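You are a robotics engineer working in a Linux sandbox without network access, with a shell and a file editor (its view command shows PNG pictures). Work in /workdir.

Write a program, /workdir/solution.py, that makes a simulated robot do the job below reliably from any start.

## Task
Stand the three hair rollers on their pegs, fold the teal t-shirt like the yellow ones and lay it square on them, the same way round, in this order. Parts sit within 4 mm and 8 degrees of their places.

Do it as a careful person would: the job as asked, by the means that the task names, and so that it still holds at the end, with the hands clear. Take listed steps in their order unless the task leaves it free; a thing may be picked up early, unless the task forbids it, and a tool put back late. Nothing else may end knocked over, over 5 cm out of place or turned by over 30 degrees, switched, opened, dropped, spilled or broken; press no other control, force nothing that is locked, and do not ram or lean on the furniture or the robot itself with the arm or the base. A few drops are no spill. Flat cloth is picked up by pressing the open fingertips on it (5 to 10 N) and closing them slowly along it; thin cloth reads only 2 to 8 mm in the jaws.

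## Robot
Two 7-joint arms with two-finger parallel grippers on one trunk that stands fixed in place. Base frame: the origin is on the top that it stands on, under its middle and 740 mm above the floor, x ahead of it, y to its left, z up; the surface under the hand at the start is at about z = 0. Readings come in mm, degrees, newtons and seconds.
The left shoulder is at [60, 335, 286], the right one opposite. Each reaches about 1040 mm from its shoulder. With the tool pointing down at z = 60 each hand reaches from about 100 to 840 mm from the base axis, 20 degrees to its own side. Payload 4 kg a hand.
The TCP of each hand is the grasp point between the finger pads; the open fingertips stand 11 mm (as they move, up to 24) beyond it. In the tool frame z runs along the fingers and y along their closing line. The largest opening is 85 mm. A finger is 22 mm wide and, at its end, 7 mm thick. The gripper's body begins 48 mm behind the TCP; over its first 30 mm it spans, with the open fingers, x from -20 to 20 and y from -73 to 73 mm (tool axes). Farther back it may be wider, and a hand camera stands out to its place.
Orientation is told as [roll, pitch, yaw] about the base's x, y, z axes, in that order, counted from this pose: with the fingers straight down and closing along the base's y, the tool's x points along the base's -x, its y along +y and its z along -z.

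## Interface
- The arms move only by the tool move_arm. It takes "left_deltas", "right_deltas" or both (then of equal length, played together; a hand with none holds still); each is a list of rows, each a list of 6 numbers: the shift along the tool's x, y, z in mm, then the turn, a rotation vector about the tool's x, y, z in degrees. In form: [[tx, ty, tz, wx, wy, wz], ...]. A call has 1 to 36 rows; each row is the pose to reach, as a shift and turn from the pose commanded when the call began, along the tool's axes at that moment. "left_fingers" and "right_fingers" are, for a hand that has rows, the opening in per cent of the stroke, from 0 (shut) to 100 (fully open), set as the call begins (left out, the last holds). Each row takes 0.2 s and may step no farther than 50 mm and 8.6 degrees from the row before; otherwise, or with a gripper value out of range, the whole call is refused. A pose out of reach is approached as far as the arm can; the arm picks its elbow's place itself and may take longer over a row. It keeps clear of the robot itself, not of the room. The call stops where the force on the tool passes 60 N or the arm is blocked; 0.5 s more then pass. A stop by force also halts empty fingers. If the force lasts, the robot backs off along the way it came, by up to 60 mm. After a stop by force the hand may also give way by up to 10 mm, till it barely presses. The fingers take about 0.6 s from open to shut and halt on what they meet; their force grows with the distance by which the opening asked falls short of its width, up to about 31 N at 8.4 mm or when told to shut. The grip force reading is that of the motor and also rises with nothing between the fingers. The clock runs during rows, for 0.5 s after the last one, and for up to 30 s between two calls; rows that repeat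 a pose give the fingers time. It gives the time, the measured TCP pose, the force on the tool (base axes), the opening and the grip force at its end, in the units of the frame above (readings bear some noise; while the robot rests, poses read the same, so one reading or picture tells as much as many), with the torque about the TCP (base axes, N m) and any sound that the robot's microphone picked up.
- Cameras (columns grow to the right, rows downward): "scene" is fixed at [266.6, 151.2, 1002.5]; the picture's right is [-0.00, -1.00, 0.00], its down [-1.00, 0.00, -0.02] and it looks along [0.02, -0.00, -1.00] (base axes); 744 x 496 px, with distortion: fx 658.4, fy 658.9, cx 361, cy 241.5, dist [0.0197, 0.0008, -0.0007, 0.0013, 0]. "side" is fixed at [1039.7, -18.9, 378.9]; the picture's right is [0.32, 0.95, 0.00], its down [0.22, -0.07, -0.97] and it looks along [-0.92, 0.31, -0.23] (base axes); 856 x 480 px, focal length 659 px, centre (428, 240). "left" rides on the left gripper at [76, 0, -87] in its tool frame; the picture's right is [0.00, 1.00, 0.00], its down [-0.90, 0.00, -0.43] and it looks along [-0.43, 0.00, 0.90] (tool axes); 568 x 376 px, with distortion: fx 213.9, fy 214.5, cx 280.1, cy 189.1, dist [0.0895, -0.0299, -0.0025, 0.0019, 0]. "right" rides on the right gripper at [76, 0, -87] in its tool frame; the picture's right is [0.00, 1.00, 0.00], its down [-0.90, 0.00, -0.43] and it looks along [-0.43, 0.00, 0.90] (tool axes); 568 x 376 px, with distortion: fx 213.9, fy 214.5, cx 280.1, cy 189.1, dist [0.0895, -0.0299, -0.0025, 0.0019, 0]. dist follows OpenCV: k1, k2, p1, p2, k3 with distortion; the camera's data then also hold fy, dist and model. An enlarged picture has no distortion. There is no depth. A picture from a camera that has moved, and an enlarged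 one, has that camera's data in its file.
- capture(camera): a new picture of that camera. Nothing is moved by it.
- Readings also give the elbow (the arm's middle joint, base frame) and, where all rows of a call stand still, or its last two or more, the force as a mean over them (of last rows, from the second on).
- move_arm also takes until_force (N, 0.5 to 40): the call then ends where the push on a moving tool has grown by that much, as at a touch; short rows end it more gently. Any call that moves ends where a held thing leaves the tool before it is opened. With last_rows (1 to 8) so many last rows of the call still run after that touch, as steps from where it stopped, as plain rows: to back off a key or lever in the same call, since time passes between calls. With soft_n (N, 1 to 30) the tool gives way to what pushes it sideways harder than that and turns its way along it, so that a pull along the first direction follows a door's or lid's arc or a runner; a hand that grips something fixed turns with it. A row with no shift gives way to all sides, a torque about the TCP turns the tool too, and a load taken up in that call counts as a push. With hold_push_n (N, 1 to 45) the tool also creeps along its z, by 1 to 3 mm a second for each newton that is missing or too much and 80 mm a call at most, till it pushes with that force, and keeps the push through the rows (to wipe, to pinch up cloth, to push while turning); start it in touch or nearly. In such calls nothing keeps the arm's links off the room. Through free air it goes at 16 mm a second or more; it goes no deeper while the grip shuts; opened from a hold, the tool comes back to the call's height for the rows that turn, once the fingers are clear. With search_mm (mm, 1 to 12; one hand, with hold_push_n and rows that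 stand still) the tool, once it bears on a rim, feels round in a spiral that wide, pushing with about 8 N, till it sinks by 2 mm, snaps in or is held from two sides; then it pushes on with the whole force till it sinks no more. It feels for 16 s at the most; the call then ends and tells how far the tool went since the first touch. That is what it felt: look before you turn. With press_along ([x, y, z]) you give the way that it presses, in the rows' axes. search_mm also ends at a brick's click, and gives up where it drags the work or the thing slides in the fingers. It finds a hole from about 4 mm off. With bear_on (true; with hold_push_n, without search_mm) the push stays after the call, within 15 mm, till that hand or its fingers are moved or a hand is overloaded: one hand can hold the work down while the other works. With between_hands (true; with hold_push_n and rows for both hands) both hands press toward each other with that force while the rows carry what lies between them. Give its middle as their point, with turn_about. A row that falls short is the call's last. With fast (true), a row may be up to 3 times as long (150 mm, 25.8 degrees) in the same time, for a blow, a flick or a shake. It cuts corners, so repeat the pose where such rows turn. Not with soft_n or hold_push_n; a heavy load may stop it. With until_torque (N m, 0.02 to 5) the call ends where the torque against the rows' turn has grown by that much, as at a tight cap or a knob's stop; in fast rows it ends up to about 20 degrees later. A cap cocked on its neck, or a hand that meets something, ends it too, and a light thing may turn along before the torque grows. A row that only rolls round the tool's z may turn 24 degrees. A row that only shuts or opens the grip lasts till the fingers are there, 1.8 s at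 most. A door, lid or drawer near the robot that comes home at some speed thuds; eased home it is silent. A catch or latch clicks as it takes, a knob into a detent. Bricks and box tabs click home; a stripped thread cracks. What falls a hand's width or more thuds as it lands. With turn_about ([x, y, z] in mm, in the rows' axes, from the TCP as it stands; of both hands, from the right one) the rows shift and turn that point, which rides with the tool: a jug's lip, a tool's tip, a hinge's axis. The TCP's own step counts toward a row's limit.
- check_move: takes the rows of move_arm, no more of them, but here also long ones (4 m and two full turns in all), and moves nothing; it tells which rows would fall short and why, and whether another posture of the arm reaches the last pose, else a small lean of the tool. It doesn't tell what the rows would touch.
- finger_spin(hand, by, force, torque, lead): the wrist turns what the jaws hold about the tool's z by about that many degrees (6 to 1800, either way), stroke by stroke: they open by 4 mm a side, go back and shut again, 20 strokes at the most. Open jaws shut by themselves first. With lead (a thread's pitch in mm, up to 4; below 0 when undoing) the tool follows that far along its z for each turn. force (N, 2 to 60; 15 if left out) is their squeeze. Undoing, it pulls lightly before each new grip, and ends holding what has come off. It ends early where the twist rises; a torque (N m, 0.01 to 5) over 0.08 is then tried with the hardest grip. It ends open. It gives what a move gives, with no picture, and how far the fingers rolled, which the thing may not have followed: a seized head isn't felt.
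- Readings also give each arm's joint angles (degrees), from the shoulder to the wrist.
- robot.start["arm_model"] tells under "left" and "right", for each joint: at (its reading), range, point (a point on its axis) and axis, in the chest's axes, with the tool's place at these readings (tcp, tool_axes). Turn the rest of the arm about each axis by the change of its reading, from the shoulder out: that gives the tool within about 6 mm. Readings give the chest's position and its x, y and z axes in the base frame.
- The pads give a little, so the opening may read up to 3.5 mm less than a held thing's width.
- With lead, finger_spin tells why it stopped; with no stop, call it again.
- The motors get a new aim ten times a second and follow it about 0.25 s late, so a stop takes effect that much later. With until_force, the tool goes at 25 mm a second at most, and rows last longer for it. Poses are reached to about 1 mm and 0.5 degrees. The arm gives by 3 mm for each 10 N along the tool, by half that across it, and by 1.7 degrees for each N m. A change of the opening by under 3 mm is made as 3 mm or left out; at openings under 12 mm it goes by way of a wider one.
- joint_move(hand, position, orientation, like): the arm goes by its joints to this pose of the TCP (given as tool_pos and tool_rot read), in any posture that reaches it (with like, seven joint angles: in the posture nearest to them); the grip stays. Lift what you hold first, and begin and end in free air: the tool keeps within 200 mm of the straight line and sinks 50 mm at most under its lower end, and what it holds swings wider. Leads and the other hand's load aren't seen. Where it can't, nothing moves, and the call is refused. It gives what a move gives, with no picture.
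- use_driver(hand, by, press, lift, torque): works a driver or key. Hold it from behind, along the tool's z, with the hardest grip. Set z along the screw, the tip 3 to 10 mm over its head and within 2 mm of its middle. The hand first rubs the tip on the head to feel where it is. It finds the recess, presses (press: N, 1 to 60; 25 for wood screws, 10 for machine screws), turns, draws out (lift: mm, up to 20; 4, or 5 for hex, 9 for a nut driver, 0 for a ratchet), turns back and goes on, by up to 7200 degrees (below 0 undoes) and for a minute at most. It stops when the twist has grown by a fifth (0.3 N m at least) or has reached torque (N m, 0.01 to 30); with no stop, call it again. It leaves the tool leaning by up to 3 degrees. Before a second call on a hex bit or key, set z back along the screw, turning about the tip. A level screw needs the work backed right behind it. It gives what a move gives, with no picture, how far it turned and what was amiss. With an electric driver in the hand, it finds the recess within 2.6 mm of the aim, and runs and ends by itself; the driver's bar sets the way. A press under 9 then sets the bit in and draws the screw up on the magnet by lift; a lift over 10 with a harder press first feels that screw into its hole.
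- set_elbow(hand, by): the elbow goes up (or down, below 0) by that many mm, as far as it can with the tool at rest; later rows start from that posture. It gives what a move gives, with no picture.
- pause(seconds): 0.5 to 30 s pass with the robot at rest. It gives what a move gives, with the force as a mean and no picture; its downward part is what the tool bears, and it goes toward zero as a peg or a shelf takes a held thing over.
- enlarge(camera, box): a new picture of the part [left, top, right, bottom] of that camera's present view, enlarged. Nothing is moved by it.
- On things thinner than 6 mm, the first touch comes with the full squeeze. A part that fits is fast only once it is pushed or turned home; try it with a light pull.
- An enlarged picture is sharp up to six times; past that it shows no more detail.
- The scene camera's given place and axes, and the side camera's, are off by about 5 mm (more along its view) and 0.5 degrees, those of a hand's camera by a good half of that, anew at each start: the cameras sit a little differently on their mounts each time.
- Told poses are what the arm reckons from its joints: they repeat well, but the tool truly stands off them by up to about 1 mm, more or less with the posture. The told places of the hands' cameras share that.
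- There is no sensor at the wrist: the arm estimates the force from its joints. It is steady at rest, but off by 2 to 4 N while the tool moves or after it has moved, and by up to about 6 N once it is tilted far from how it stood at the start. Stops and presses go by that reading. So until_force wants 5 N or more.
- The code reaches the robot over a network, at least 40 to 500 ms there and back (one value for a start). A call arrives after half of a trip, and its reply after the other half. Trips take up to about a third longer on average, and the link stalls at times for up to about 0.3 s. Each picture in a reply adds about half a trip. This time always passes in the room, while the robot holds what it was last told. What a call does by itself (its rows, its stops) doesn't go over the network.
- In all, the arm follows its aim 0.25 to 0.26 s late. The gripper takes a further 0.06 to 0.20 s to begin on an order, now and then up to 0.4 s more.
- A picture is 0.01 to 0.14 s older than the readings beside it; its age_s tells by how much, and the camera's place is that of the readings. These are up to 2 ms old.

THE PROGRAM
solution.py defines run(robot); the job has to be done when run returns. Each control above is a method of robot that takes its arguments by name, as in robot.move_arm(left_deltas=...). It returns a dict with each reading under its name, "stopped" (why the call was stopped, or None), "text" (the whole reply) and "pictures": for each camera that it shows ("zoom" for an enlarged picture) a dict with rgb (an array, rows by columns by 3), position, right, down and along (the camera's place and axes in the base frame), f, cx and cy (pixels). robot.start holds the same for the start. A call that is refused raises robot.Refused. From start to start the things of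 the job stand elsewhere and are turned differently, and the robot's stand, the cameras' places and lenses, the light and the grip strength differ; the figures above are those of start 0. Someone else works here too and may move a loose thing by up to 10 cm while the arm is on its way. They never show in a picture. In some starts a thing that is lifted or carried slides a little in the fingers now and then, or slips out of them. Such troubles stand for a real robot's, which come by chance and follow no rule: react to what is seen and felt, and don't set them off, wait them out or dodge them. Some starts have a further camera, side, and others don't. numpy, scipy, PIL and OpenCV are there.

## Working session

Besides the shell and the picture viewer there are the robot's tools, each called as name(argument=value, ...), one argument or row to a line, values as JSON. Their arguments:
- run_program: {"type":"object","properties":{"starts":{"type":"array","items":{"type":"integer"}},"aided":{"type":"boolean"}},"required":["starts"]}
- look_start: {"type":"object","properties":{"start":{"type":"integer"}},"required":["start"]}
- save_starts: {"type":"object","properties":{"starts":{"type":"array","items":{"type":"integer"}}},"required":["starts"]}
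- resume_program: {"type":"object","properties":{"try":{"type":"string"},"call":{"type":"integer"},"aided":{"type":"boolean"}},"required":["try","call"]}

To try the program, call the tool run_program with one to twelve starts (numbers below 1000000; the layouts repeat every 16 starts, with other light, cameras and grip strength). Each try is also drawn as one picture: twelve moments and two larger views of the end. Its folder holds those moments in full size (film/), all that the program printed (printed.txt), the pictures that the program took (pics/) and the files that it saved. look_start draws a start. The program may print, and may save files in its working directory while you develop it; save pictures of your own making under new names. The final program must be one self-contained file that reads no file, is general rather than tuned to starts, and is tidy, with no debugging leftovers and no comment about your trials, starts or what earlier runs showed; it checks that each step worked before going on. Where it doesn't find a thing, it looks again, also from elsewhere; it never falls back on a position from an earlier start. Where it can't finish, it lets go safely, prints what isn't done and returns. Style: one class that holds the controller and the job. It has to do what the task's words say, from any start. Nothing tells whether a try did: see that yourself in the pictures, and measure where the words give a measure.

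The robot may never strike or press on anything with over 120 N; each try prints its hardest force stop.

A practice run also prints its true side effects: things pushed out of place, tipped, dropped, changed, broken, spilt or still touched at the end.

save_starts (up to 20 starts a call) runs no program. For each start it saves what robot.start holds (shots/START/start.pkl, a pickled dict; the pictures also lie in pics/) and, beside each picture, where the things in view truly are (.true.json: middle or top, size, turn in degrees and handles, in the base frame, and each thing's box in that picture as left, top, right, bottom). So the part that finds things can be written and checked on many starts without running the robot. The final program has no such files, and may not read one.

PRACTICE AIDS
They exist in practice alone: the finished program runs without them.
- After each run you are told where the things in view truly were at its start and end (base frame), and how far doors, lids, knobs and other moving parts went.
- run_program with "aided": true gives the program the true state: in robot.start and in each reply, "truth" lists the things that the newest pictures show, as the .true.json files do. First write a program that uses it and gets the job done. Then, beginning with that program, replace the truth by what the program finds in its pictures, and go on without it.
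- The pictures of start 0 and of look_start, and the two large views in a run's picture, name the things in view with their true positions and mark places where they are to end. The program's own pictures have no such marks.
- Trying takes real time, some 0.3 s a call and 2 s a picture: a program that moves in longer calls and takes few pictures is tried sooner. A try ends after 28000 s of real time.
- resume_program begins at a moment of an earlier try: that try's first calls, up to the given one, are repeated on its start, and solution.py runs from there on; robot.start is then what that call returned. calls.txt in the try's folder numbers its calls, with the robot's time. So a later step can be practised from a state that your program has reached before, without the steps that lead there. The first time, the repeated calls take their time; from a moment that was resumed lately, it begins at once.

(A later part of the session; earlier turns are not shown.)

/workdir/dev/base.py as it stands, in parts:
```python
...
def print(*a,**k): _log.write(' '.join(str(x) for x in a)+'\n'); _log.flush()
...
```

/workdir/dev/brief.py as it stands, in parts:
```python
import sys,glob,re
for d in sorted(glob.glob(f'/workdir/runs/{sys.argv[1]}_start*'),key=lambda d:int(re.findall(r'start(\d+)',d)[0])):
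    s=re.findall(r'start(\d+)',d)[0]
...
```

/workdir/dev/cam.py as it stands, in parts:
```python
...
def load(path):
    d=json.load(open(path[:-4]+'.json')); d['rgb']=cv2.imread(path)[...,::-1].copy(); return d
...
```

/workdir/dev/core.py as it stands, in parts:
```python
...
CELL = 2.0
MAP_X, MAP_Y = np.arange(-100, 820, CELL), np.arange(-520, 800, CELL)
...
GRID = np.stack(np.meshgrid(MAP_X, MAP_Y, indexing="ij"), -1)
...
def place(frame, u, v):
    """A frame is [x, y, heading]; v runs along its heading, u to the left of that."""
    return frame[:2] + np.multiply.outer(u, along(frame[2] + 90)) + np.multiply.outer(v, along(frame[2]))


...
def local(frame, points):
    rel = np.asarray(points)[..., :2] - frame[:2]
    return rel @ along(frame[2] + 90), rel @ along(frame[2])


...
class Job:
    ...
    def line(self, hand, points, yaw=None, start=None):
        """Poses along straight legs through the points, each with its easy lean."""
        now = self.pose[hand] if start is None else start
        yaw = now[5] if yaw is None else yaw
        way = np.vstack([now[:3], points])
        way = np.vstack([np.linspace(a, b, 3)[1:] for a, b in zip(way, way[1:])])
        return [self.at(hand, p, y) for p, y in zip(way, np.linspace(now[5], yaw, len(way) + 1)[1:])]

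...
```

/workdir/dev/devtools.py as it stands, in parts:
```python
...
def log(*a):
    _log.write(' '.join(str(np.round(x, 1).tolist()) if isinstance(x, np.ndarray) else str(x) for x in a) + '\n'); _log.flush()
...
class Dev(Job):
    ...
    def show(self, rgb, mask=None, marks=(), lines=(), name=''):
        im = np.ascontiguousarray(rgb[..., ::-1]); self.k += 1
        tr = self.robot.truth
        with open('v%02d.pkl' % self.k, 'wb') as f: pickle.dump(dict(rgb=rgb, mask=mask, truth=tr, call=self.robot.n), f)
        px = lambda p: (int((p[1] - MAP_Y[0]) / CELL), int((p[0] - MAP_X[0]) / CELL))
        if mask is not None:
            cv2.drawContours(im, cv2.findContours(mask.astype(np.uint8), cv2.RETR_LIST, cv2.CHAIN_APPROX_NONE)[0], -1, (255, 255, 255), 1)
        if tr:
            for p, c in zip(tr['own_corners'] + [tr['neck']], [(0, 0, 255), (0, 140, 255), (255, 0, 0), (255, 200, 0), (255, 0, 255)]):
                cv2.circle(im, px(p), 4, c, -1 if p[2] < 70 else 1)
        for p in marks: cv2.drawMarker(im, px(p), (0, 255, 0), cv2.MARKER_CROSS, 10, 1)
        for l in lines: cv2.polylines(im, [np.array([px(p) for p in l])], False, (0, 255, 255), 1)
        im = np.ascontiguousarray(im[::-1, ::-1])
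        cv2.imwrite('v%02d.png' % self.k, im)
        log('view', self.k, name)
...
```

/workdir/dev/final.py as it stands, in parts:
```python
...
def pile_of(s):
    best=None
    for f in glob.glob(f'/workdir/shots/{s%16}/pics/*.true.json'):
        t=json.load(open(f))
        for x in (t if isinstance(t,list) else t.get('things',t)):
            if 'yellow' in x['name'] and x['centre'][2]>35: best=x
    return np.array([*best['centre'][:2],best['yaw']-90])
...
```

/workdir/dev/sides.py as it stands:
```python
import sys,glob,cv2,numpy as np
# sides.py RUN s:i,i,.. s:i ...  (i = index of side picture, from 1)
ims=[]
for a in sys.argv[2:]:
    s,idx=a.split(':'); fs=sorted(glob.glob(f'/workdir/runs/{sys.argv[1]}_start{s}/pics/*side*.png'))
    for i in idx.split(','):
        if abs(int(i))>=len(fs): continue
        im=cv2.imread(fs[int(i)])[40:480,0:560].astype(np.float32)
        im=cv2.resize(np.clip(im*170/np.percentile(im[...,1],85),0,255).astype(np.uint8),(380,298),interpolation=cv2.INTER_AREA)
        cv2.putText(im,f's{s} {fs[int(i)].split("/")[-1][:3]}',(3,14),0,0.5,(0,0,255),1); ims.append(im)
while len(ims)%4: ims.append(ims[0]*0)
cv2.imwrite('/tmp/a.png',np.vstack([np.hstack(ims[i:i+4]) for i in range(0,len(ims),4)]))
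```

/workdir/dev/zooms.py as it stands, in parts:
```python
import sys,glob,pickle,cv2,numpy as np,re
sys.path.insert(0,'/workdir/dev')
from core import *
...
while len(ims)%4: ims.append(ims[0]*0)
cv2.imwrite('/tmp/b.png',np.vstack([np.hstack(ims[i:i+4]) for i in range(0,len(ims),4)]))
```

View /tmp/a.png

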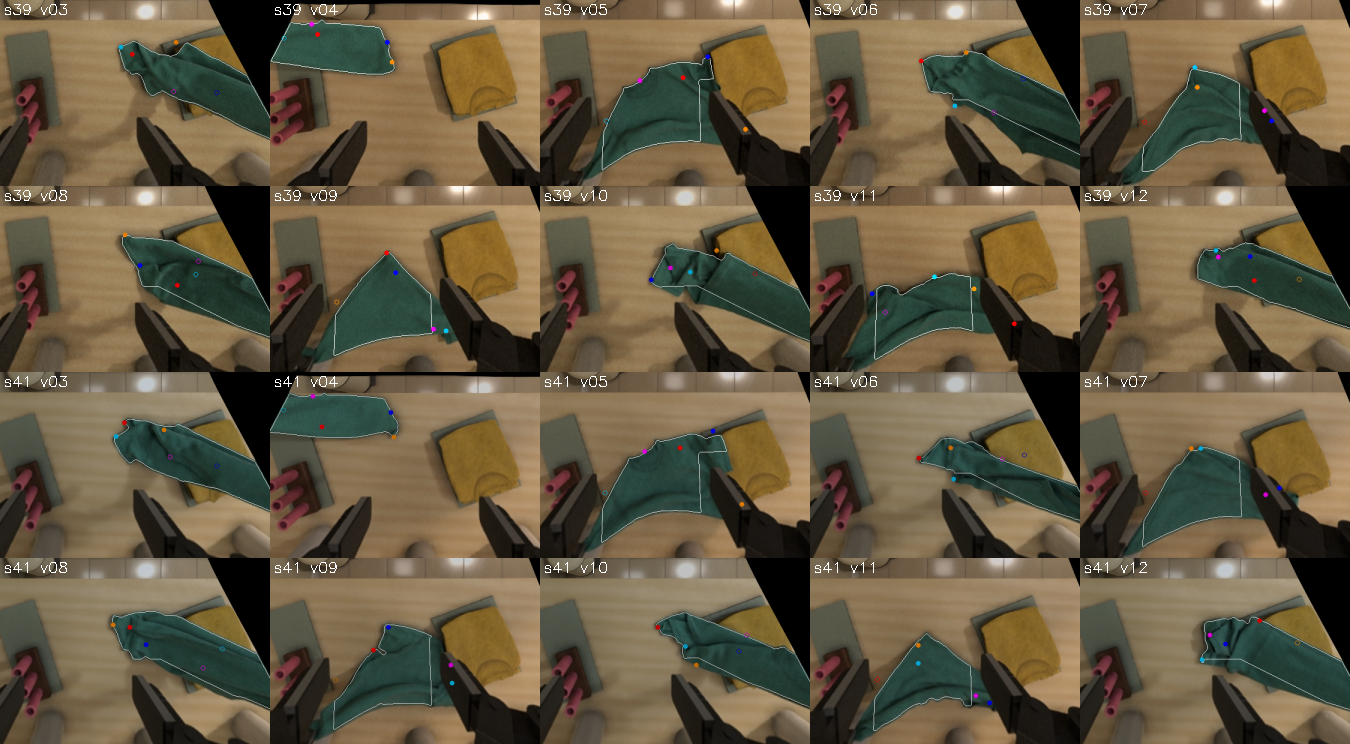

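```bash
cd /workdir; grep -n -B9 -A8 '^#161' runs/025_start39/log.txt | cut -c1-330; echo; sed -n 1,75p runs/025_start56/log.txt | cut -c1-250; python3 dev/sheet.py 025 5,6,7 32,36,38,45 0.75 4
```

```text
195-#153 move n=12 t=273.9 dt=3.4 real=42 L 450,492,400 F2,-0,0 w85.2 E154,387 J-28,15,-8,72,2,93,20 R 411,251,665 F-1,0,-2 w3.6 E198,-224 J40,25,-45,38,32,66,-12 
196-#154 move n=7 t=276.7 dt=2.8 real=22 R 411,252,665 F-1,1,-1 w3.6 E195,-223 J41,25,-44,38,31,66,-11 
197-#155 move n=16 t=281.2 dt=4.5 real=39 L 441,232,339 F2,1,1 w85.2 E149,337 J-1,13,-19,87,4,81,-19 R 320,-222,310 F1,0,-1 w3.6 E112,-343 J-7,8,-34,100,4,85,-5 
198-#156 capture left [[305, -82, 44], [309, -232, 242], [385, -67, 14], [405, 46, 1]] [383, 39, 9] 0.24
199-view 12 
200-#157 move n=7 t=284.3 dt=3.1 real=21 L 357,91,48 F2,-1,1 w38.4 E310,260 J17,38,-31,117,35,34,29 
201-#158 move n=2 t=286.0 dt=1.7 real=15 L 357,90,26 F1,2,14 w38.4 E321,248 J19,41,-28,118,38,30,27 
202-#159 move n=3 t=287.6 dt=1.6 real=16 L 357,90,28 F-0,1,8 w4.8 E319,246 J19,41,-28,118,37,31,27 
203-#160 move n=10 t=290.4 dt=2.8 real=39 L 481,361,470 F2,-0,0 w4.0 E153,389 J-29,16,-37,62,11,101,86 R 480,-60,468 F-0,0,-0 w3.6 E232,-293 J14,25,-38,50,18,101,-14 
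204:#161 move n=4 t=293.2 dt=2.8 real=41 L 481,409,471 F1,1,0 w4.0 E148,397 J-34,16,-35,61,10,100,92 R 480,-107,470 F0,0,-2 w0.0 E216,-317 J7,22,-38,53,16,101,-8 stopped in row 4 (right hand): the force on the tool passed its limit at 60 N (the readings are from after the stops so far: 1, the hardest at 60 N
205-LOST the shirt slipped out
206-#162 move n=10 t=296.0 dt=2.8 real=35 L 454,-95,672 F1,0,0 w4.0 E137,319 J14,11,-47,53,17,66,39 R 359,-300,379 F1,0,-0 w85.2 E104,-349 J-17,7,-25,88,2,96,-9  stops so far: 1, the hardest at 60 N
207-#163 move n=7 t=298.4 dt=2.4 real=27 L 455,-95,671 F1,1,1 w4.0 E133,320 J14,11,-47,54,16,65,40  stops so far: 1, the hardest at 60 N
208-#164 move n=17 t=303.2 dt=4.8 real=55 L 490,438,310 F2,1,1 w4.0 E181,423 J-35,22,-31,82,11,79,99 R 420,-11,340 F0,1,-0 w85.2 E239,-268 J21,27,-35,70,15,87,-54  stops so far: 1, the hardest at 60 N
209-#165 capture right [[560, 274, -1], [419, 79, 11], [477, 324, 1], [503, 447, 247]] [500, 463, 217] 0.26
210-view 13 
211-#166 move n=5 t=305.5 dt=2.3 real=17 R 424,106,49 F0,0,-1 w37.6 E382,-170 J28,59,-46,78,44,62,2  stops so far: 1, the hardest at 60 N
212-#167 move n=2 t=306.4 dt=0.9 real=6 R 424,106,25 F1,0,3 w38.0 E387,-164 J28,61,-44,78,46,59,1  stops so far: 1, the hardest at 60 N

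#1 join n=0 t=6.7 dt=6.7 real=8 R 360,-300,380 F-3,0,0 w85.2 E49,-336 J2,-1,-4,94,-0,87,-6 
#2 capture scene [[247, 139, 3], [162, 122, 20], [158, 244, 1], [228, 66, 1]] [81, 191, 3] 0.17
#3 move n=11 t=10.8 dt=4.1 real=4 R 314,-136,270 F0,1,0 w85.2 E194,-401 J-24,22,-80,106,22,73,131 
#4 set_ n=0 t=13.2 dt=2.4 real=1 R 314,-136,270 F-2,1,0 w85.2 E115,-333 J4,8,-37,107,5,68,151  right hand out of reach, approached as far as the arm can: row 1
#5 capture right [[247, 139, 3], [162, 122, 20], [158, 244, 1], [228, 66, 1]] [81, 191, 3] 0.17
stand [[[189.5, -158.4], False], [[242.7, -155.2], False], [[296.3, -152.0], False]] 1.45
#6 capture scene [[247, 139, 3], [162, 122, 20], [158, 244, 1], [228, 66, 1]] [81, 191, 3] 0.17
#7 move n=3 t=15.9 dt=2.7 real=2 R 182,-84,164 F0,0,0 w85.2 E145,-303 J22,13,-48,128,14,44,143 
#8 capture right [[247, 139, 3], [162, 122, 20], [158, 244, 1], [228, 66, 1]] [81, 191, 3] 0.17
loose [[115.0, -128.0]]
#9 move n=9 t=19.4 dt=3.5 real=3 R 122,-204,164 F-1,2,-0 w85.2 E89,-293 J59,6,-6,136,1,57,29 
#10 capture right [[247, 139, 3], [162, 122, 20], [158, 244, 1], [228, 66, 1]] [81, 191, 3] 0.17
camera [0.7, -0.8, 0.0]
#11 move n=9 t=22.5 dt=3.1 real=9 R 169,-75,164 F-1,-2,0 w85.2 E229,-314 J9,24,-74,127,32,50,122 
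#12 set_ n=0 t=24.4 dt=1.9 real=3 R 169,-75,164 F-1,-0,-0 w85.2 E145,-296 J26,13,-47,127,14,44,143  right hand out of reach, approached as far as the arm can: row 1
#13 capture right [[247, 139, 3], [162, 122, 20], [158, 244, 1], [228, 66, 1]] [81, 191, 3] 0.17
loose [[114.5, -129.0]]
#14 move n=4 t=26.4 dt=2.0 real=2 R 115,-130,99 F-1,1,1 w50.0 E189,-246 J36,22,-42,138,18,35,133 
#15 move n=4 t=27.9 dt=1.5 real=3 R 114,-130,51 F-0,0,-0 w50.4 E211,-186 J46,30,-31,141,29,23,123 
#16 move n=4 t=29.7 dt=1.8 real=3 R 114,-130,51 F-1,0,-0 w29.2 E211,-186 J46,30,-31,141,29,23,123 
#17 move n=3 t=31.0 dt=1.3 real=2 R 114,-130,160 F-1,-0,-2 w29.2 E134,-306 J24,11,-52,132,6,49,146 
#18 move n=5 t=32.7 dt=1.7 real=3 R 260,-129,174 F-1,0,-1 w29.2 E140,-324 J9,12,-40,125,10,47,147 
#19 capture right [[247, 139, 3], [162, 122, 20], [158, 244, 1], [228, 66, 1]] [81, 191, 3] 0.17
pegs [[187.6, -159.6], [240.6, -156.3], [321.0, -50.9], [356.0, -134.8]]
#20 move n=6 t=35.0 dt=2.3 real=3 R 187,-160,125 F-2,-1,-0 w29.2 E174,-311 J13,16,-41,135,10,40,142 
#21 move n=6 t=38.2 dt=3.2 real=6 R 188,-160,71 F-2,-0,0 w29.2 E231,-268 J22,26,-33,139,20,28,132 stopped in row 6 (right hand): the force on the tool changed by as much as was asked; the commanded pose now l
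depth 26.9
#22 move n=3 t=39.7 dt=1.5 real=3 R 188,-160,71 F-2,-0,-0 w46.4 E231,-268 J22,26,-33,139,20,28,132 
#23 move n=2 t=40.7 dt=1.0 real=1 R 187,-160,151 F-1,0,-2 w46.4 E145,-326 J8,12,-46,132,6,46,145 
#24 move n=5 t=42.7 dt=2.0 real=3 R 316,-136,270 F-2,-0,0 w46.4 E124,-335 J1,9,-41,106,7,69,150 
#25 capture right [[247, 139, 3], [162, 122, 20], [158, 244, 1], [228, 66, 1]] [81, 191, 3] 0.17
stand [[[296.0, -153.1], False], [[242.8, -156.4], False], [[188.8, -158.9], True]] 1.65
#26 capture scene [[247, 139, 3], [162, 122, 20], [158, 244, 1], [228, 66, 1]] [81, 191, 3] 0.17
#27 move n=3 t=45.3 dt=2.6 real=4 R 152,-154,166 F0,1,-2 w46.4 E135,-317 J16,11,-52,131,10,53,148 
#28 capture right [[247, 139, 3], [162, 122, 20], [158, 244, 1], [228, 66, 1]] [81, 191, 3] 0.17
loose [[40.7, -147.0], [86.7, -201.7]]
#29 move n=6 t=47.6 dt=2.3 real=10 R 86,-202,100 F-2,-1,1 w50.4 E306,-326 J2,36,-35,141,-6,41,146 
#30 move n=4 t=49.1 dt=1.5 real=3 R 87,-202,52 F-2,0,1 w50.4 E361,-303 J6,46,-30,142,-2,30,145 
#31 move n=4 t=51.0 dt=1.9 real=6 R 87,-202,52 F-2,0,1 w29.2 E360,-303 J6,46,-30,142,-2,30,145 
#32 move n=3 t=52.2 dt=1.2 real=4 R 86,-202,161 F-3,0,-3 w29.2 E222,-346 J-3,23,-40,137,-12,57,149 
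#33 move n=7 t=54.3 dt=2.1 real=4 R 317,-137,175 F-2,1,-0 w29.2 E173,-326 J5,16,-38,119,13,49,142 
#34 capture right [[247, 139, 3], [162, 122, 20], [158, 244, 1], [228, 66, 1]] [81, 191, 3] 0.17
pegs [[241.8, -156.1], [295.1, -152.9]]
#35 move n=8 t=56.2 dt=1.9 real=3 R 265,-150,166 F-1,1,-1 w29.2 E272,-310 J7,31,-35,108,5,71,149  right hand out of reach, approached as far as the arm can: row 4 (row 4: the arm would meet the other arm; short by 8.0 mm and 4.0 degrees)
#36 move n=3 t=57.7 dt=1.5 real=3 R 265,-150,166 F-1,0,-1 w46.0 E272,-310 J7,31,-35,108,5,71,149 
#37 move n=2 t=58.8 dt=1.1 real=2 R 265,-150,207 F-2,-0,-2 w46.0 E247,-318 J6,27,-37,105,3,78,150  right hand out of reach, approached as far as the arm can: row 2 (row 2: the arm would meet the other arm; short by 40.0 mm and 0.0 degrees)
#38 move n=6 t=59.6 dt=0.8 real=1 R 265,-150,207 F-2,-0,-2 w46.0 E247,-318 J6,27,-37,105,3,78,150  right hand out of reach, approached as far as the arm can: row 1 (row 1: the arm would meet the other arm; short by 16.0 mm and 10.0 degrees)
#39 set_ n=0 t=60.8 dt=1.2 real=2 R 265,-150,206 F-2,-1,-1 w46.0 E236,-304 J10,25,-29,105,0,78,153  right hand out of reach, approached as far as the arm can: row 1
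#40 capture right [[247, 139, 3], [162, 122, 20], [158, 244, 1], [228, 66, 1]] [81, 191, 3] 0.17
stand [[[295.6, -153.2], False], [[242.0, -156.4], False], [[188.1, -158.9], True]] 1.08
#41 move n=5 t=63.5 dt=2.7 real=3 R 74,-79,166 F0,1,-0 w46.0 E123,-287 J40,11,-52,130,12,45,145 
#42 capture right [[247, 139, 3], [162, 122, 20], [158, 244, 1], [228, 66, 1]] [81, 191, 3] 0.17
loose [[39.3, -146.9]]
#43 move n=4 t=65.4 dt=1.9 real=2 R 38,-148,101 F-1,-0,1 w50.0 E170,-202 J52,24,-46,138,16,38,136 
#44 move n=4 t=66.9 dt=1.5 real=2 R 38,-148,52 F-0,0,-1 w50.0 E174,-138 J61,32,-36,141,26,27,127 
#45 move n=4 t=68.7 dt=1.8 real=4 R 38,-148,52 F-0,-0,-1 w29.2 E174,-139 J61,32,-36,141,26,27,127 
#46 move n=3 t=70.0 dt=1.3 real=3 R 40,-147,163 F-1,1,-3 w29.2 E135,-279 J40,13,-55,132,5,53,148 
#47 move n=8 t=72.3 dt=2.3 real=4 R 317,-139,174 F-2,-0,-0 w29.2 E167,-318 J10,15,-32,120,10,48,146 
#48 capture right [[247, 139, 3], [162, 122, 20], [158, 244, 1], [228, 66, 1]] [81, 191, 3] 0.17
pegs [[241.4, -156.0], [295.0, -152.7]]
#49 move n=6 t=74.6 dt=2.3 real=4 R 241,-156,126 F-2,-1,0 w28.8 E216,-303 J12,23,-31,125,6,48,146 
#50 move n=6 t=77.8 dt=3.2 real=7 R 241,-157,72 F-2,0,1 w28.8 E265,-279 J16,30,-28,128,12,37,142 stopped in row 6 (right hand): the force on the tool changed by as much as was asked; the commanded pose now l
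depth 28.4
#51 move n=3 t=79.4 dt=1.6 real=3 R 241,-157,72 F-2,0,0 w46.0 E265,-279 J16,30,-28,128,12,37,142 
#52 move n=2 t=80.5 dt=1.1 real=1 R 241,-157,153 F-2,1,-2 w46.0 E193,-316 J9,19,-34,123,5,53,147 
#53 move n=5 t=82.3 dt=1.8 real=2 R 317,-138,270 F-2,-2,-1 w46.0 E117,-330 J6,8,-34,106,5,69,152 
#54 capture right [[247, 139, 3], [162, 122, 20], [158, 244, 1], [228, 66, 1]] [81, 191, 3] 0.17
stand [[[296.0, -153.0], False], [[242.5, -155.6], True], [[188.7, -158.7], True]] 1.23
#55 move n=5 t=84.4 dt=2.1 real=2 R 325,-31,209 F-0,-1,1 w46.0 E210,-274 J23,23,-35,102,15,60,139  right hand out of reach, approached as far as the arm can: row 3 (row 3: the arm would meet the other arm; short by 37.0 mm and 3.0 degrees)
#56 capture right [[247, 139, 3], [162, 122, 20], [158, 244, 1], [228, 66, 1]] [81, 191, 3] 0.17
loose []
#57 move n=5 t=85.9 dt=1.5 real=2 R 326,-31,244 F-2,0,-2 w46.0 E189,-286 J22,19,-36,99,13,65,139  right hand out of reach, approached as far as the arm can: row 2 (row 2: the arm would meet the other arm; short by 27.0 mm and 2.0 degrees)
#58 capture right [[247, 139, 3], [162, 122, 20], [158, 244, 1], [228, 66, 1]] [81, 191, 3] 0.17
stand [] []
#59 move n=3 t=87.5 dt=1.6 real=2 R 326,-31,244 F-2,0,-2 w46.0 E190,-286 J22,20,-36,99,13,65,139  right hand out of reach, approached as far as the arm can: row 1 (row 1: the arm would meet the other arm; short by 62.0 mm and 7.0 degrees)
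```

View /tmp/a.png

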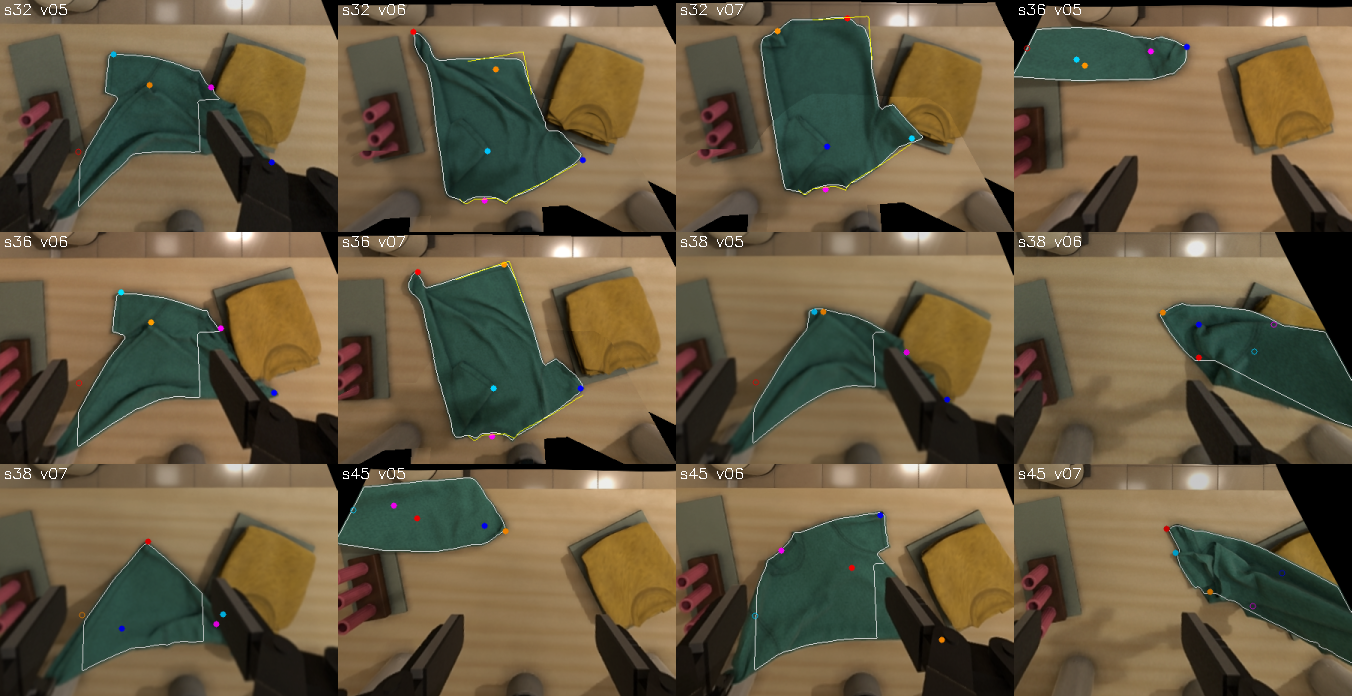

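```bash
cd /workdir; grep -h ^END runs/025_start*/log.txt | cut -c1-520; for s in 32 47; do echo; sed -n '1,/ROLLERS/p' runs/025_start$s/log.txt | grep -v capture | cut -c1-120 | grep -v '^#.*move' ; done; grep -h -B1 '^span' runs/025_start3[2-8]/log.txt | grep '^#' | sed -E 's/ E[-0-9,]+ J[-0-9,]+//g' | cut -c1-130 | head -40
```

```text
END {'name': 'teal t-shirt', 'centre': [378.0, -166.0, 65.0], 'corners': [[514.0, -124.0, 63.0], [311.0, -30.0, 57.0], [232.0, -229.0, 59.0], [444.0, -287.0, 62.0]], 'top_z': 90.0, 'own_corners': [[251.0, -191.0, 50.0], [330.0, -87.0, 58.0], [314.0, -147.0, 57.0], [312.0, -120.0, 54.0]], 'lies_open': 0.29, 'neck': [269.0, -103.0, 45.0]}
END {'name': 'teal t-shirt', 'centre': [329.0, -242.0, 64.0], 'corners': [[443.0, -319.0, 76.0], [430.0, -143.0, 64.0], [206.0, -154.0, 66.0], [237.0, -373.0, 68.0]], 'top_z': 87.0, 'own_corners': [[226.0, -343.0, 57.0], [240.0, -206.0, 68.0], [266.0, -244.0, 63.0], [263.0, -215.0, 72.0]], 'lies_open': 0.28, 'neck': [207.0, -244.0, 50.0]}
END {'name': 'teal t-shirt', 'centre': [380.0, -238.0, 64.0], 'corners': [[499.0, -317.0, 69.0], [482.0, -142.0, 62.0], [260.0, -148.0, 68.0], [286.0, -360.0, 61.0]], 'top_z': 90.0, 'own_corners': [[269.0, -315.0, 46.0], [290.0, -180.0, 61.0], [318.0, -227.0, 61.0], [326.0, -211.0, 72.0]], 'lies_open': 0.27, 'neck': [265.0, -258.0, 52.0]}
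END {'name': 'teal t-shirt', 'centre': [322.0, -185.0, 65.0], 'corners': [[442.0, -108.0, 75.0], [221.0, -70.0, 64.0], [205.0, -286.0, 60.0], [414.0, -292.0, 75.0]], 'top_z': 89.0, 'own_corners': [[212.0, -224.0, 51.0], [236.0, -92.0, 55.0], [271.0, -179.0, 60.0], [265.0, -158.0, 76.0]], 'lies_open': 0.27, 'neck': [210.0, -156.0, 51.0]}
END {'name': 'teal t-shirt', 'centre': [323.0, -180.0, 64.0], 'corners': [[462.0, -149.0, 67.0], [272.0, -37.0, 52.0], [180.0, -245.0, 49.0], [382.0, -310.0, 60.0]], 'top_z': 93.0, 'own_corners': [[224.0, -189.0, 51.0], [280.0, -103.0, 55.0], [253.0, -177.0, 56.0], [255.0, -127.0, 53.0]], 'lies_open': 0.28, 'neck': [220.0, -110.0, 48.0]}
END {'name': 'teal t-shirt', 'centre': [330.0, -266.0, 65.0], 'corners': [[467.0, -298.0, 72.0], [390.0, -134.0, 69.0], [185.0, -252.0, 74.0], [272.0, -404.0, 56.0]], 'top_z': 88.0, 'own_corners': [[251.0, -365.0, 51.0], [228.0, -269.0, 68.0], [299.0, -289.0, 61.0], [269.0, -233.0, 76.0]], 'lies_open': 0.27, 'neck': [222.0, -317.0, 51.0]}
END {'name': 'teal t-shirt', 'centre': [333.0, -261.0, 66.0], 'corners': [[470.0, -295.0, 75.0], [397.0, -141.0, 67.0], [186.0, -222.0, 70.0], [286.0, -405.0, 57.0]], 'top_z': 92.0, 'own_corners': [[266.0, -360.0, 51.0], [242.0, -256.0, 71.0], [291.0, -311.0, 66.0], [255.0, -273.0, 73.0]], 'lies_open': 0.27, 'neck': [219.0, -293.0, 51.0]}

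stand [[[235.3, 354.3], False], [[286.2, 366.0], False], [[336.3, 377.6], False]] 5.14
loose [[416.0, 360.2], [431.7, 432.0], [483.0, 387.9]]
camera [3.9, 0.5, 0.0]
#9 set_ n=0 t=13.6 dt=2.1 real=2 L 485,328,165 F-0,0,0 w85.2 E238,275 J19,26,27,104,-14,53,-141  left hand out of reach,
loose [[413.4, 362.4], [429.0, 434.2], [480.2, 390.0]]
pegs [[231.8, 356.4], [281.5, 367.7], [330.5, 378.9], [443.3, 151.3]]
depth 28.2
stand [[[334.4, 379.6], False], [[284.0, 368.0], False], [[232.5, 356.3], True]] 4.66
loose [[428.9, 439.0], [480.7, 394.5]]
pegs [[285.0, 368.5], [334.4, 379.8]]
depth 65.7
depth after search 25.0
stand [[[336.5, 374.7], False], [[285.6, 361.5], True], [[235.0, 350.2], True]] 5.39
#40 set_ n=0 t=78.2 dt=1.3 real=3 L 548,368,162 F-2,-2,-0 w46.5 E295,278 J14,34,29,91,-18,60,-138  left hand out of reac
loose [[485.6, 387.6]]
pegs [[339.6, 375.6], [460.6, 283.0], [489.1, 358.1]]
depth 62.7
depth after search 22.9
stand [[[234.9, 345.7], True], [[286.1, 355.5], True], [[336.3, 366.3], True]] 6.0
ROLLERS 116

#1 join n=0 t=8.6 dt=8.6 real=10 L 450,490,400 F1,0,-0 w85.1 E144,419 J-44,17,-31,71,9,94,14 
#4 set_ n=0 t=15.9 dt=2.9 real=2 L 364,406,270 F1,-1,0 w85.1 E104,322 J19,6,37,109,-4,70,-152  left hand out of reach, a
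stand [[[228.7, 416.9], False], [[283.0, 414.9], False], [[337.0, 413.1], False]] 0.63
loose [[404.7, 375.8], [440.6, 445.8], [481.8, 386.2]]
camera [-0.6, 3.3, 0.0]
#11 set_ n=0 t=27.9 dt=2.1 real=2 L 475,346,165 F1,0,-1 w85.1 E235,267 J22,26,34,106,-18,53,-137  left hand out of reach
loose [[406.5, 378.7], [442.3, 448.8], [483.7, 389.0]]
pegs [[230.0, 420.7], [284.2, 419.1]]
depth 27.5
stand [[[338.3, 416.1], False], [[284.6, 418.2], False], [[230.2, 420.7], True]] 1.02
#26 set_ n=0 t=53.7 dt=2.2 real=4 L 518,431,166 F0,-0,-0 w45.6 E265,363 J-8,30,8,95,-5,56,-150  left hand out of reach, 
loose [[442.5, 448.5], [483.8, 388.2]]
pegs [[284.3, 418.5], [338.3, 416.7], [449.4, 338.9]]
depth 28.3
stand [[[338.7, 415.9], False], [[285.0, 418.1], True], [[230.2, 420.5], True]] 1.63
loose [[482.8, 388.6]]
pegs [[338.0, 416.4], [498.7, 326.3], [518.9, 419.6]]
depth 28.0
stand [[[230.6, 420.9], True], [[285.2, 418.3], True], [[338.9, 416.3], True]] 1.45
ROLLERS 98
#86 move n=2 t=187.9 dt=3.1 real=48 L 480,430,467 F-2,-2,0 w3.6 R 480,-128,470 F-1,2,1 w3.6 
#98 move n=4 t=213.3 dt=2.7 real=48 L 593,38,427 F-5,-2,0 w3.6 R 176,-14,430 F4,-0,0 w3.6 
#114 move n=4 t=243.6 dt=2.0 real=39 L 558,32,427 F-6,-1,-1 w3.3 R 211,-10,430 F3,0,0 w3.9 stopped in row 3 (right hand): the forc
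#130 move n=2 t=272.4 dt=1.5 real=15 L 564,36,430 F-4,1,0 w3.6 R 205,-10,430 F-0,0,0 w3.9 stopped in row 2 (right hand): the force
#146 move n=2 t=301.1 dt=1.4 real=13 L 584,37,430 F-3,-0,-1 w2.4 R 185,-12,430 F1,1,0 w3.9 
#162 move n=2 t=330.4 dt=1.4 real=15 L 595,38,430 F-4,0,-1 w4.5 R 175,-13,430 F1,-1,-1 w3.6 
#83 move n=2 t=139.6 dt=3.1 real=48 L 481,432,470 F-1,-3,-1 w3.6 R 480,-128,469 F0,2,-1 w3.1 
#95 move n=4 t=165.2 dt=2.7 real=27 L 597,40,431 F-6,-1,0 w3.6 R 176,-14,430 F3,-0,-0 w3.6 
#111 move n=2 t=194.8 dt=1.3 real=19 L 589,38,430 F-1,0,-0 w2.9 R 184,-12,430 F0,1,-1 w3.6 
#127 move n=2 t=224.0 dt=1.2 real=21 L 602,40,430 F-6,0,0 w3.9 R 170,-14,430 F3,-0,0 w3.6 
#83 move n=2 t=132.0 dt=3.0 real=44 L 480,428,470 F0,-3,-2 w4.1 R 480,-128,471 F-2,4,-1 w4.1 
#95 move n=4 t=153.8 dt=2.5 real=30 L 583,35,430 F-4,-1,-1 w4.4 R 189,-12,429 F4,0,-2 w3.7 stopped in row 4 (left hand): the force
#111 move n=2 t=180.9 dt=1.2 real=22 L 586,37,429 F-1,-1,-0 w3.3 R 185,-13,430 F0,-1,-2 w3.7 
#127 move n=2 t=206.0 dt=1.2 real=20 L 598,38,429 F-2,-1,-0 w4.4 R 172,-14,430 F3,0,-1 w4.4 
#84 move n=2 t=144.3 dt=2.6 real=48 L 481,408,470 F-1,-3,0 w5.0 R 480,-108,470 F0,2,-0 w4.3 stopped in row 2 (left hand): the forc
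#103 move n=4 t=186.3 dt=3.7 real=62 L 479,421,471 F-2,-4,-2 w3.3 R 480,-120,471 F-0,2,-0 w3.3 stopped in row 4 (left hand): the f
#122 move n=4 t=227.9 dt=3.0 real=31 L 480,395,470 F2,-7,1 w4.3 R 479,-97,470 F-0,3,-1 w4.0 stopped in row 3 (left hand): the forc
#143 move n=2 t=277.7 dt=3.1 real=45 L 480,431,469 F-1,-3,-1 w3.6 R 481,-129,468 F0,2,-1 w3.6 
#155 move n=4 t=303.1 dt=3.4 real=33 L 597,39,430 F0,-2,-3 w3.3 R 176,-14,428 F1,-0,-1 w3.3 
#171 move n=2 t=333.0 dt=2.1 real=12 L 599,40,430 F-4,-2,-2 w4.3 R 175,-14,428 F2,0,-1 w4.3 
#85 move n=2 t=157.0 dt=3.2 real=53 L 479,429,470 F0,-5,1 w3.6 R 480,-130,470 F-1,3,-1 w4.0 
#97 move n=4 t=182.5 dt=2.8 real=39 L 594,39,431 F-4,-2,0 w3.6 R 176,-14,430 F1,1,-2 w3.6 
#113 move n=2 t=215.1 dt=1.4 real=27 L 590,37,430 F-1,-2,0 w3.2 R 180,-13,430 F-1,2,-1 w3.6 
#129 move n=2 t=243.5 dt=1.4 real=20 L 592,37,430 F-4,-2,-0 w4.0 R 177,-13,430 F1,1,-2 w4.0 
#146 move n=2 t=276.4 dt=1.5 real=20 L 570,34,430 F-4,-1,1 w4.0 R 201,-10,430 F2,1,-0 w4.0 stopped in row 2 (left hand): the force
#162 move n=2 t=306.6 dt=1.4 real=11 L 590,37,431 F-3,-2,0 w3.2 R 179,-14,431 F-1,2,-2 w3.2 
#178 move n=2 t=335.1 dt=1.5 real=16 L 594,38,431 F-2,-1,0 w4.0 R 176,-14,431 F-0,0,-3 w4.0 
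#83 move n=2 t=129.4 dt=2.9 real=54 L 479,428,470 F0,-2,-2 w3.6 R 480,-130,470 F1,2,1 w3.2 
#95 move n=4 t=153.1 dt=2.5 real=30 L 594,38,430 F-2,0,-1 w3.2 R 175,-14,430 F2,-0,-0 w3.2 
#111 move n=2 t=182.1 dt=1.2 real=17 L 597,36,429 F-2,-1,-0 w3.6 R 173,-13,429 F2,0,-0 w3.6 
#127 move n=2 t=206.9 dt=1.2 real=22 L 598,37,430 F-3,-1,-3 w3.2 R 172,-14,430 F2,0,1 w3.6 
#83 move n=2 t=155.5 dt=3.2 real=52 L 480,431,470 F-0,-4,-1 w3.2 R 480,-128,470 F0,5,2 w3.5 
#102 move n=4 t=201.0 dt=3.8 real=81 L 482,427,470 F-0,-5,-1 w2.3 R 479,-125,471 F1,4,1 w3.2 stopped in row 4 (right hand): the fo
#121 move n=4 t=243.4 dt=3.0 real=41 L 479,411,471 F-1,-4,-0 w2.9 R 480,-111,470 F0,5,1 w3.2 stopped in row 4 (right hand): the fo
#140 move n=2 t=287.8 dt=3.3 real=27 L 481,431,470 F1,-4,-1 w2.3 R 479,-131,471 F-1,4,1 w3.5 
#152 move n=4 t=316.1 dt=3.6 real=40 L 596,40,428 F-1,-0,0 w2.3 R 177,-14,428 F3,1,1 w3.5 
#168 move n=2 t=346.4 dt=1.4 real=12 L 595,40,427 F-1,0,0 w3.5 R 178,-14,428 F2,0,0 w4.1 
```

```bash
cd /workdir; cat > dev/piles.py <<'E'
import sys,glob,re,json,numpy as np
sys.path.insert(0,'/workdir/dev')
from core import *
def pile_of(s):
    best=None
    for f in glob.glob(f'/workdir/shots/{s%16}/pics/*.true.json'):
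        for x in json.load(open(f))['things']:
            if 'yellow' in x['name'] and x['centre'][2]>35: best=x
    return best and np.array([*best['centre'][:2],(best['yaw'])%180-90])
for d in sorted(glob.glob(f'/workdir/runs/{sys.argv[1]}_start*/log.txt')):
    s=int(re.findall(r'start(\d+)',d)[0]); P=pile_of(s)
    if P is None: continue
    out=[]
    for l in open(d):
        if l.startswith('pile'):
            f=np.array(eval(l[5:l.index(']')+1])); w=l.split()[-2:]
            out.append('u%+.0f v%+.0f h%+.0f %.0fx%.0f'%(*local(P,f),f[2]-P[2],*map(float,w)))
        if l.startswith('END') and '{' in l:
            t=eval(l[4:]); out.append('| centre u%+.0f v%+.0f'%local(P,np.array(t['centre']))+' neck u%+.0f v%+.0f'%local(P,np.array(t['neck']))+' corners '+' '.join('%.0f,%.0f'%local(P,np.array(c)) for c in t['corners'])+' hem '+' '.join('%.0f,%.0f'%local(P,np.array(c)) for c in t['own_corners'][:2]))
    print(s,' ; '.join(out))
E
python3 dev/piles.py 025; python3 dev/sides.py 025 32:-4,-3,-2,-1 34:-4,-3,-2,-1 45:-4,-3,-2,-1
```

```text
32 u+5 v+3 h-3 195x218 ; u+4 v+3 h-2 195x218 ; | centre u+9 v+0 neck u+38 v-122 corners 89,118 120,-104 -93,-121 -87,99 hem -52,-114 71,-69
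33 u+1 v-2 h-2 198x219 ; u+1 v-2 h-2 197x218 ; | centre u+5 v-4 neck u+22 v-125 corners -89,96 87,111 111,-112 -110,-116 hem -79,-122 54,-87
34 u+3 v+6 h-1 200x221 ; u+2 v+6 h-2 200x221 ; | centre u+10 v+2 neck u+14 v-115 corners -92,102 82,122 123,-97 -90,-115 hem -42,-123 85,-74
35 u+4 v+2 h-3 196x219 ; u+4 v+2 h-2 196x218
36 u+5 v-11 h-6 200x200 ; u+4 v+1 h-1 198x218 ; u+4 v+2 h-1 198x218
37 u+1 v+1 h-2 198x221 ; u+1 v+0 h-1 199x222 ; | centre u+2 v-1 neck u+15 v-116 corners 95,107 102,-117 -114,-103 -91,105 hem -52,-105 82,-99
38 u+6 v+2 h-1 197x222 ; u+4 v+2 h-2 197x221 ; | centre u+6 v-2 neck u+30 v-125 corners 88,113 117,-105 -110,-109 -91,103 hem -41,-90 60,-72
39 u+3 v+4 h-2 199x220
41 u+1 v+1 h-2 198x218
45 u+1 v-5 h-7 201x206 ; u-0 v+4 h-1 198x218 ; u+0 v+4 h-1 198x217 ; | centre u+4 v+3 neck u+10 v-116 corners -89,109 92,118 84,-118 -91,-113 hem -46,-113 49,-88
47 u+1 v+7 h-1 199x219 ; u+1 v+6 h-1 199x219 ; | centre u+8 v-0 neck u+33 v-116 corners -86,105 84,113 112,-112 -97,-109 hem -48,-106 55,-78
```

View /tmp/a.png

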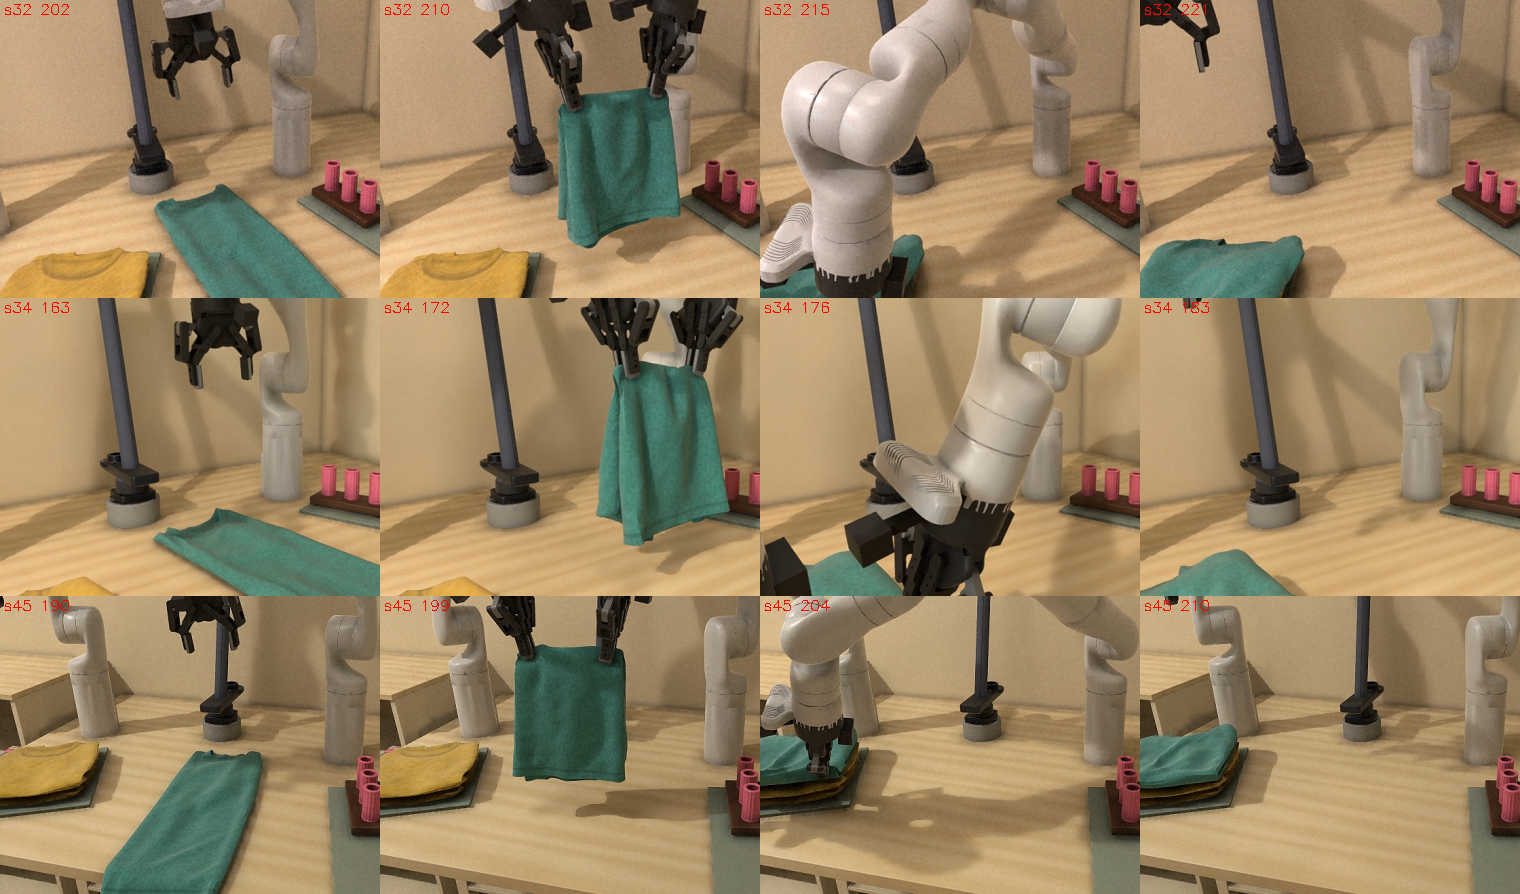

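```bash
cd /workdir; cat > dev/strips.py <<'E'
import sys,glob,re,pickle,cv2,numpy as np
sys.path.insert(0,'/workdir/dev')
from core import *
ims=[]
for d in sorted(glob.glob(f'/workdir/runs/{sys.argv[1]}_start*/log.txt')):
    s=re.findall(r'start(\d+)',d)[0]; L=open(d).read().split('\n')
    for i,l in enumerate(L):
        if l.startswith('strip'):
            f=np.array(eval(l[6:l.index(']')+1])); k=int(L[i+1].split()[1])
            p=pickle.load(open(d.replace('log.txt','v%02d.pkl'%k),'rb'))
            u,v=local(f,GRID[p['mask']]); e=lambda a:'%.0f/%.0f'%(u[abs(v-a)<8].min(),u[abs(v-a)<8].max())
            t=p['truth']
            print(s,k,f,'edges',*[e(a) for a in (50,120,240,340,430)],*(['neck %.0f'%local(f,np.array(t['neck']))[0],'hem',*['%.0f,%.0f'%local(f,np.array(c)) for c in t['own_corners']]] if t else []))
            g=place(f,*np.meshgrid(np.arange(130,-130,-1.),np.arange(490,-20,-1.)))
            im=cv2.remap(p['rgb'][...,::-1],((g[...,1]-MAP_Y[0])/CELL).astype(np.float32),((g[...,0]-MAP_X[0])/CELL).astype(np.float32),cv2.INTER_CUBIC)
            im=np.ascontiguousarray(np.clip(im*(130/np.percentile(im[100:400,80:180,1],70)),0,255).astype(np.uint8))
            cv2.putText(im,f's{s} v{k}',(3,14),0,0.5,(0,0,255),1); cv2.line(im,(130,480),(130,510),(0,0,255),1); ims.append(cv2.resize(im,None,fx=.8,fy=.8,interpolation=cv2.INTER_AREA))
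while len(ims)%7: ims.append(ims[0]*0)
cv2.imwrite('/tmp/b.png',np.vstack([np.hstack(ims[i:i+7]) for i in range(0,len(ims),7)]))
E
python3 dev/strips.py 025
```

```text
32 10 [108.   70.9   7. ] edges -84/79 -88/85 -86/90 -85/87 -87/83 neck 10 hem -52,454 33,467 -80,126 58,94
33 8 [106.   66.9   8. ] edges -84/83 -91/90 -89/93 -89/89 -93/86 neck 6 hem -46,462 14,464 -68,139 72,116
34 8 [110.8  71.8   7. ] edges -89/86 -90/91 -92/93 -89/91 -95/90 neck 6 hem -34,456 28,461 -65,138 55,107
35 13 [112.1  69.8   7. ] edges -86/82 -90/88 -87/93 -91/91 -95/89 neck 16 hem -39,448 24,463 -96,131 65,85
36 9 [117.2  69.    7. ] edges -87/87 -91/90 -88/93 -92/93 -102/90 neck 26 hem -51,439 41,453 -71,129 41,88
36 12 [113.6  66.2   7. ] edges -86/85 -91/90 -94/92 -89/91 -85/89 neck 26 hem -32,449 32,454 -64,129 46,85
37 8 [101.5  71.7   6. ] edges -91/90 -93/95 -98/100 -98/95 -97/92 neck 13 hem -37,461 28,469 -77,123 48,100
38 13 [113.   69.6   8. ] edges -86/87 -94/86 -88/91 -90/90 -92/87 neck 18 hem -32,451 13,457 -94,119 67,80
45 11 [114.4  68.2   7. ] edges -88/84 -89/89 -89/93 -92/92 -97/89 neck 3 hem -33,454 32,457 -64,139 73,113
47 8 [107.3  65.5   8. ] edges -86/84 -88/89 -90/93 -90/90 -95/86 neck 17 hem -32,459 19,463 -82,125 56,96
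```

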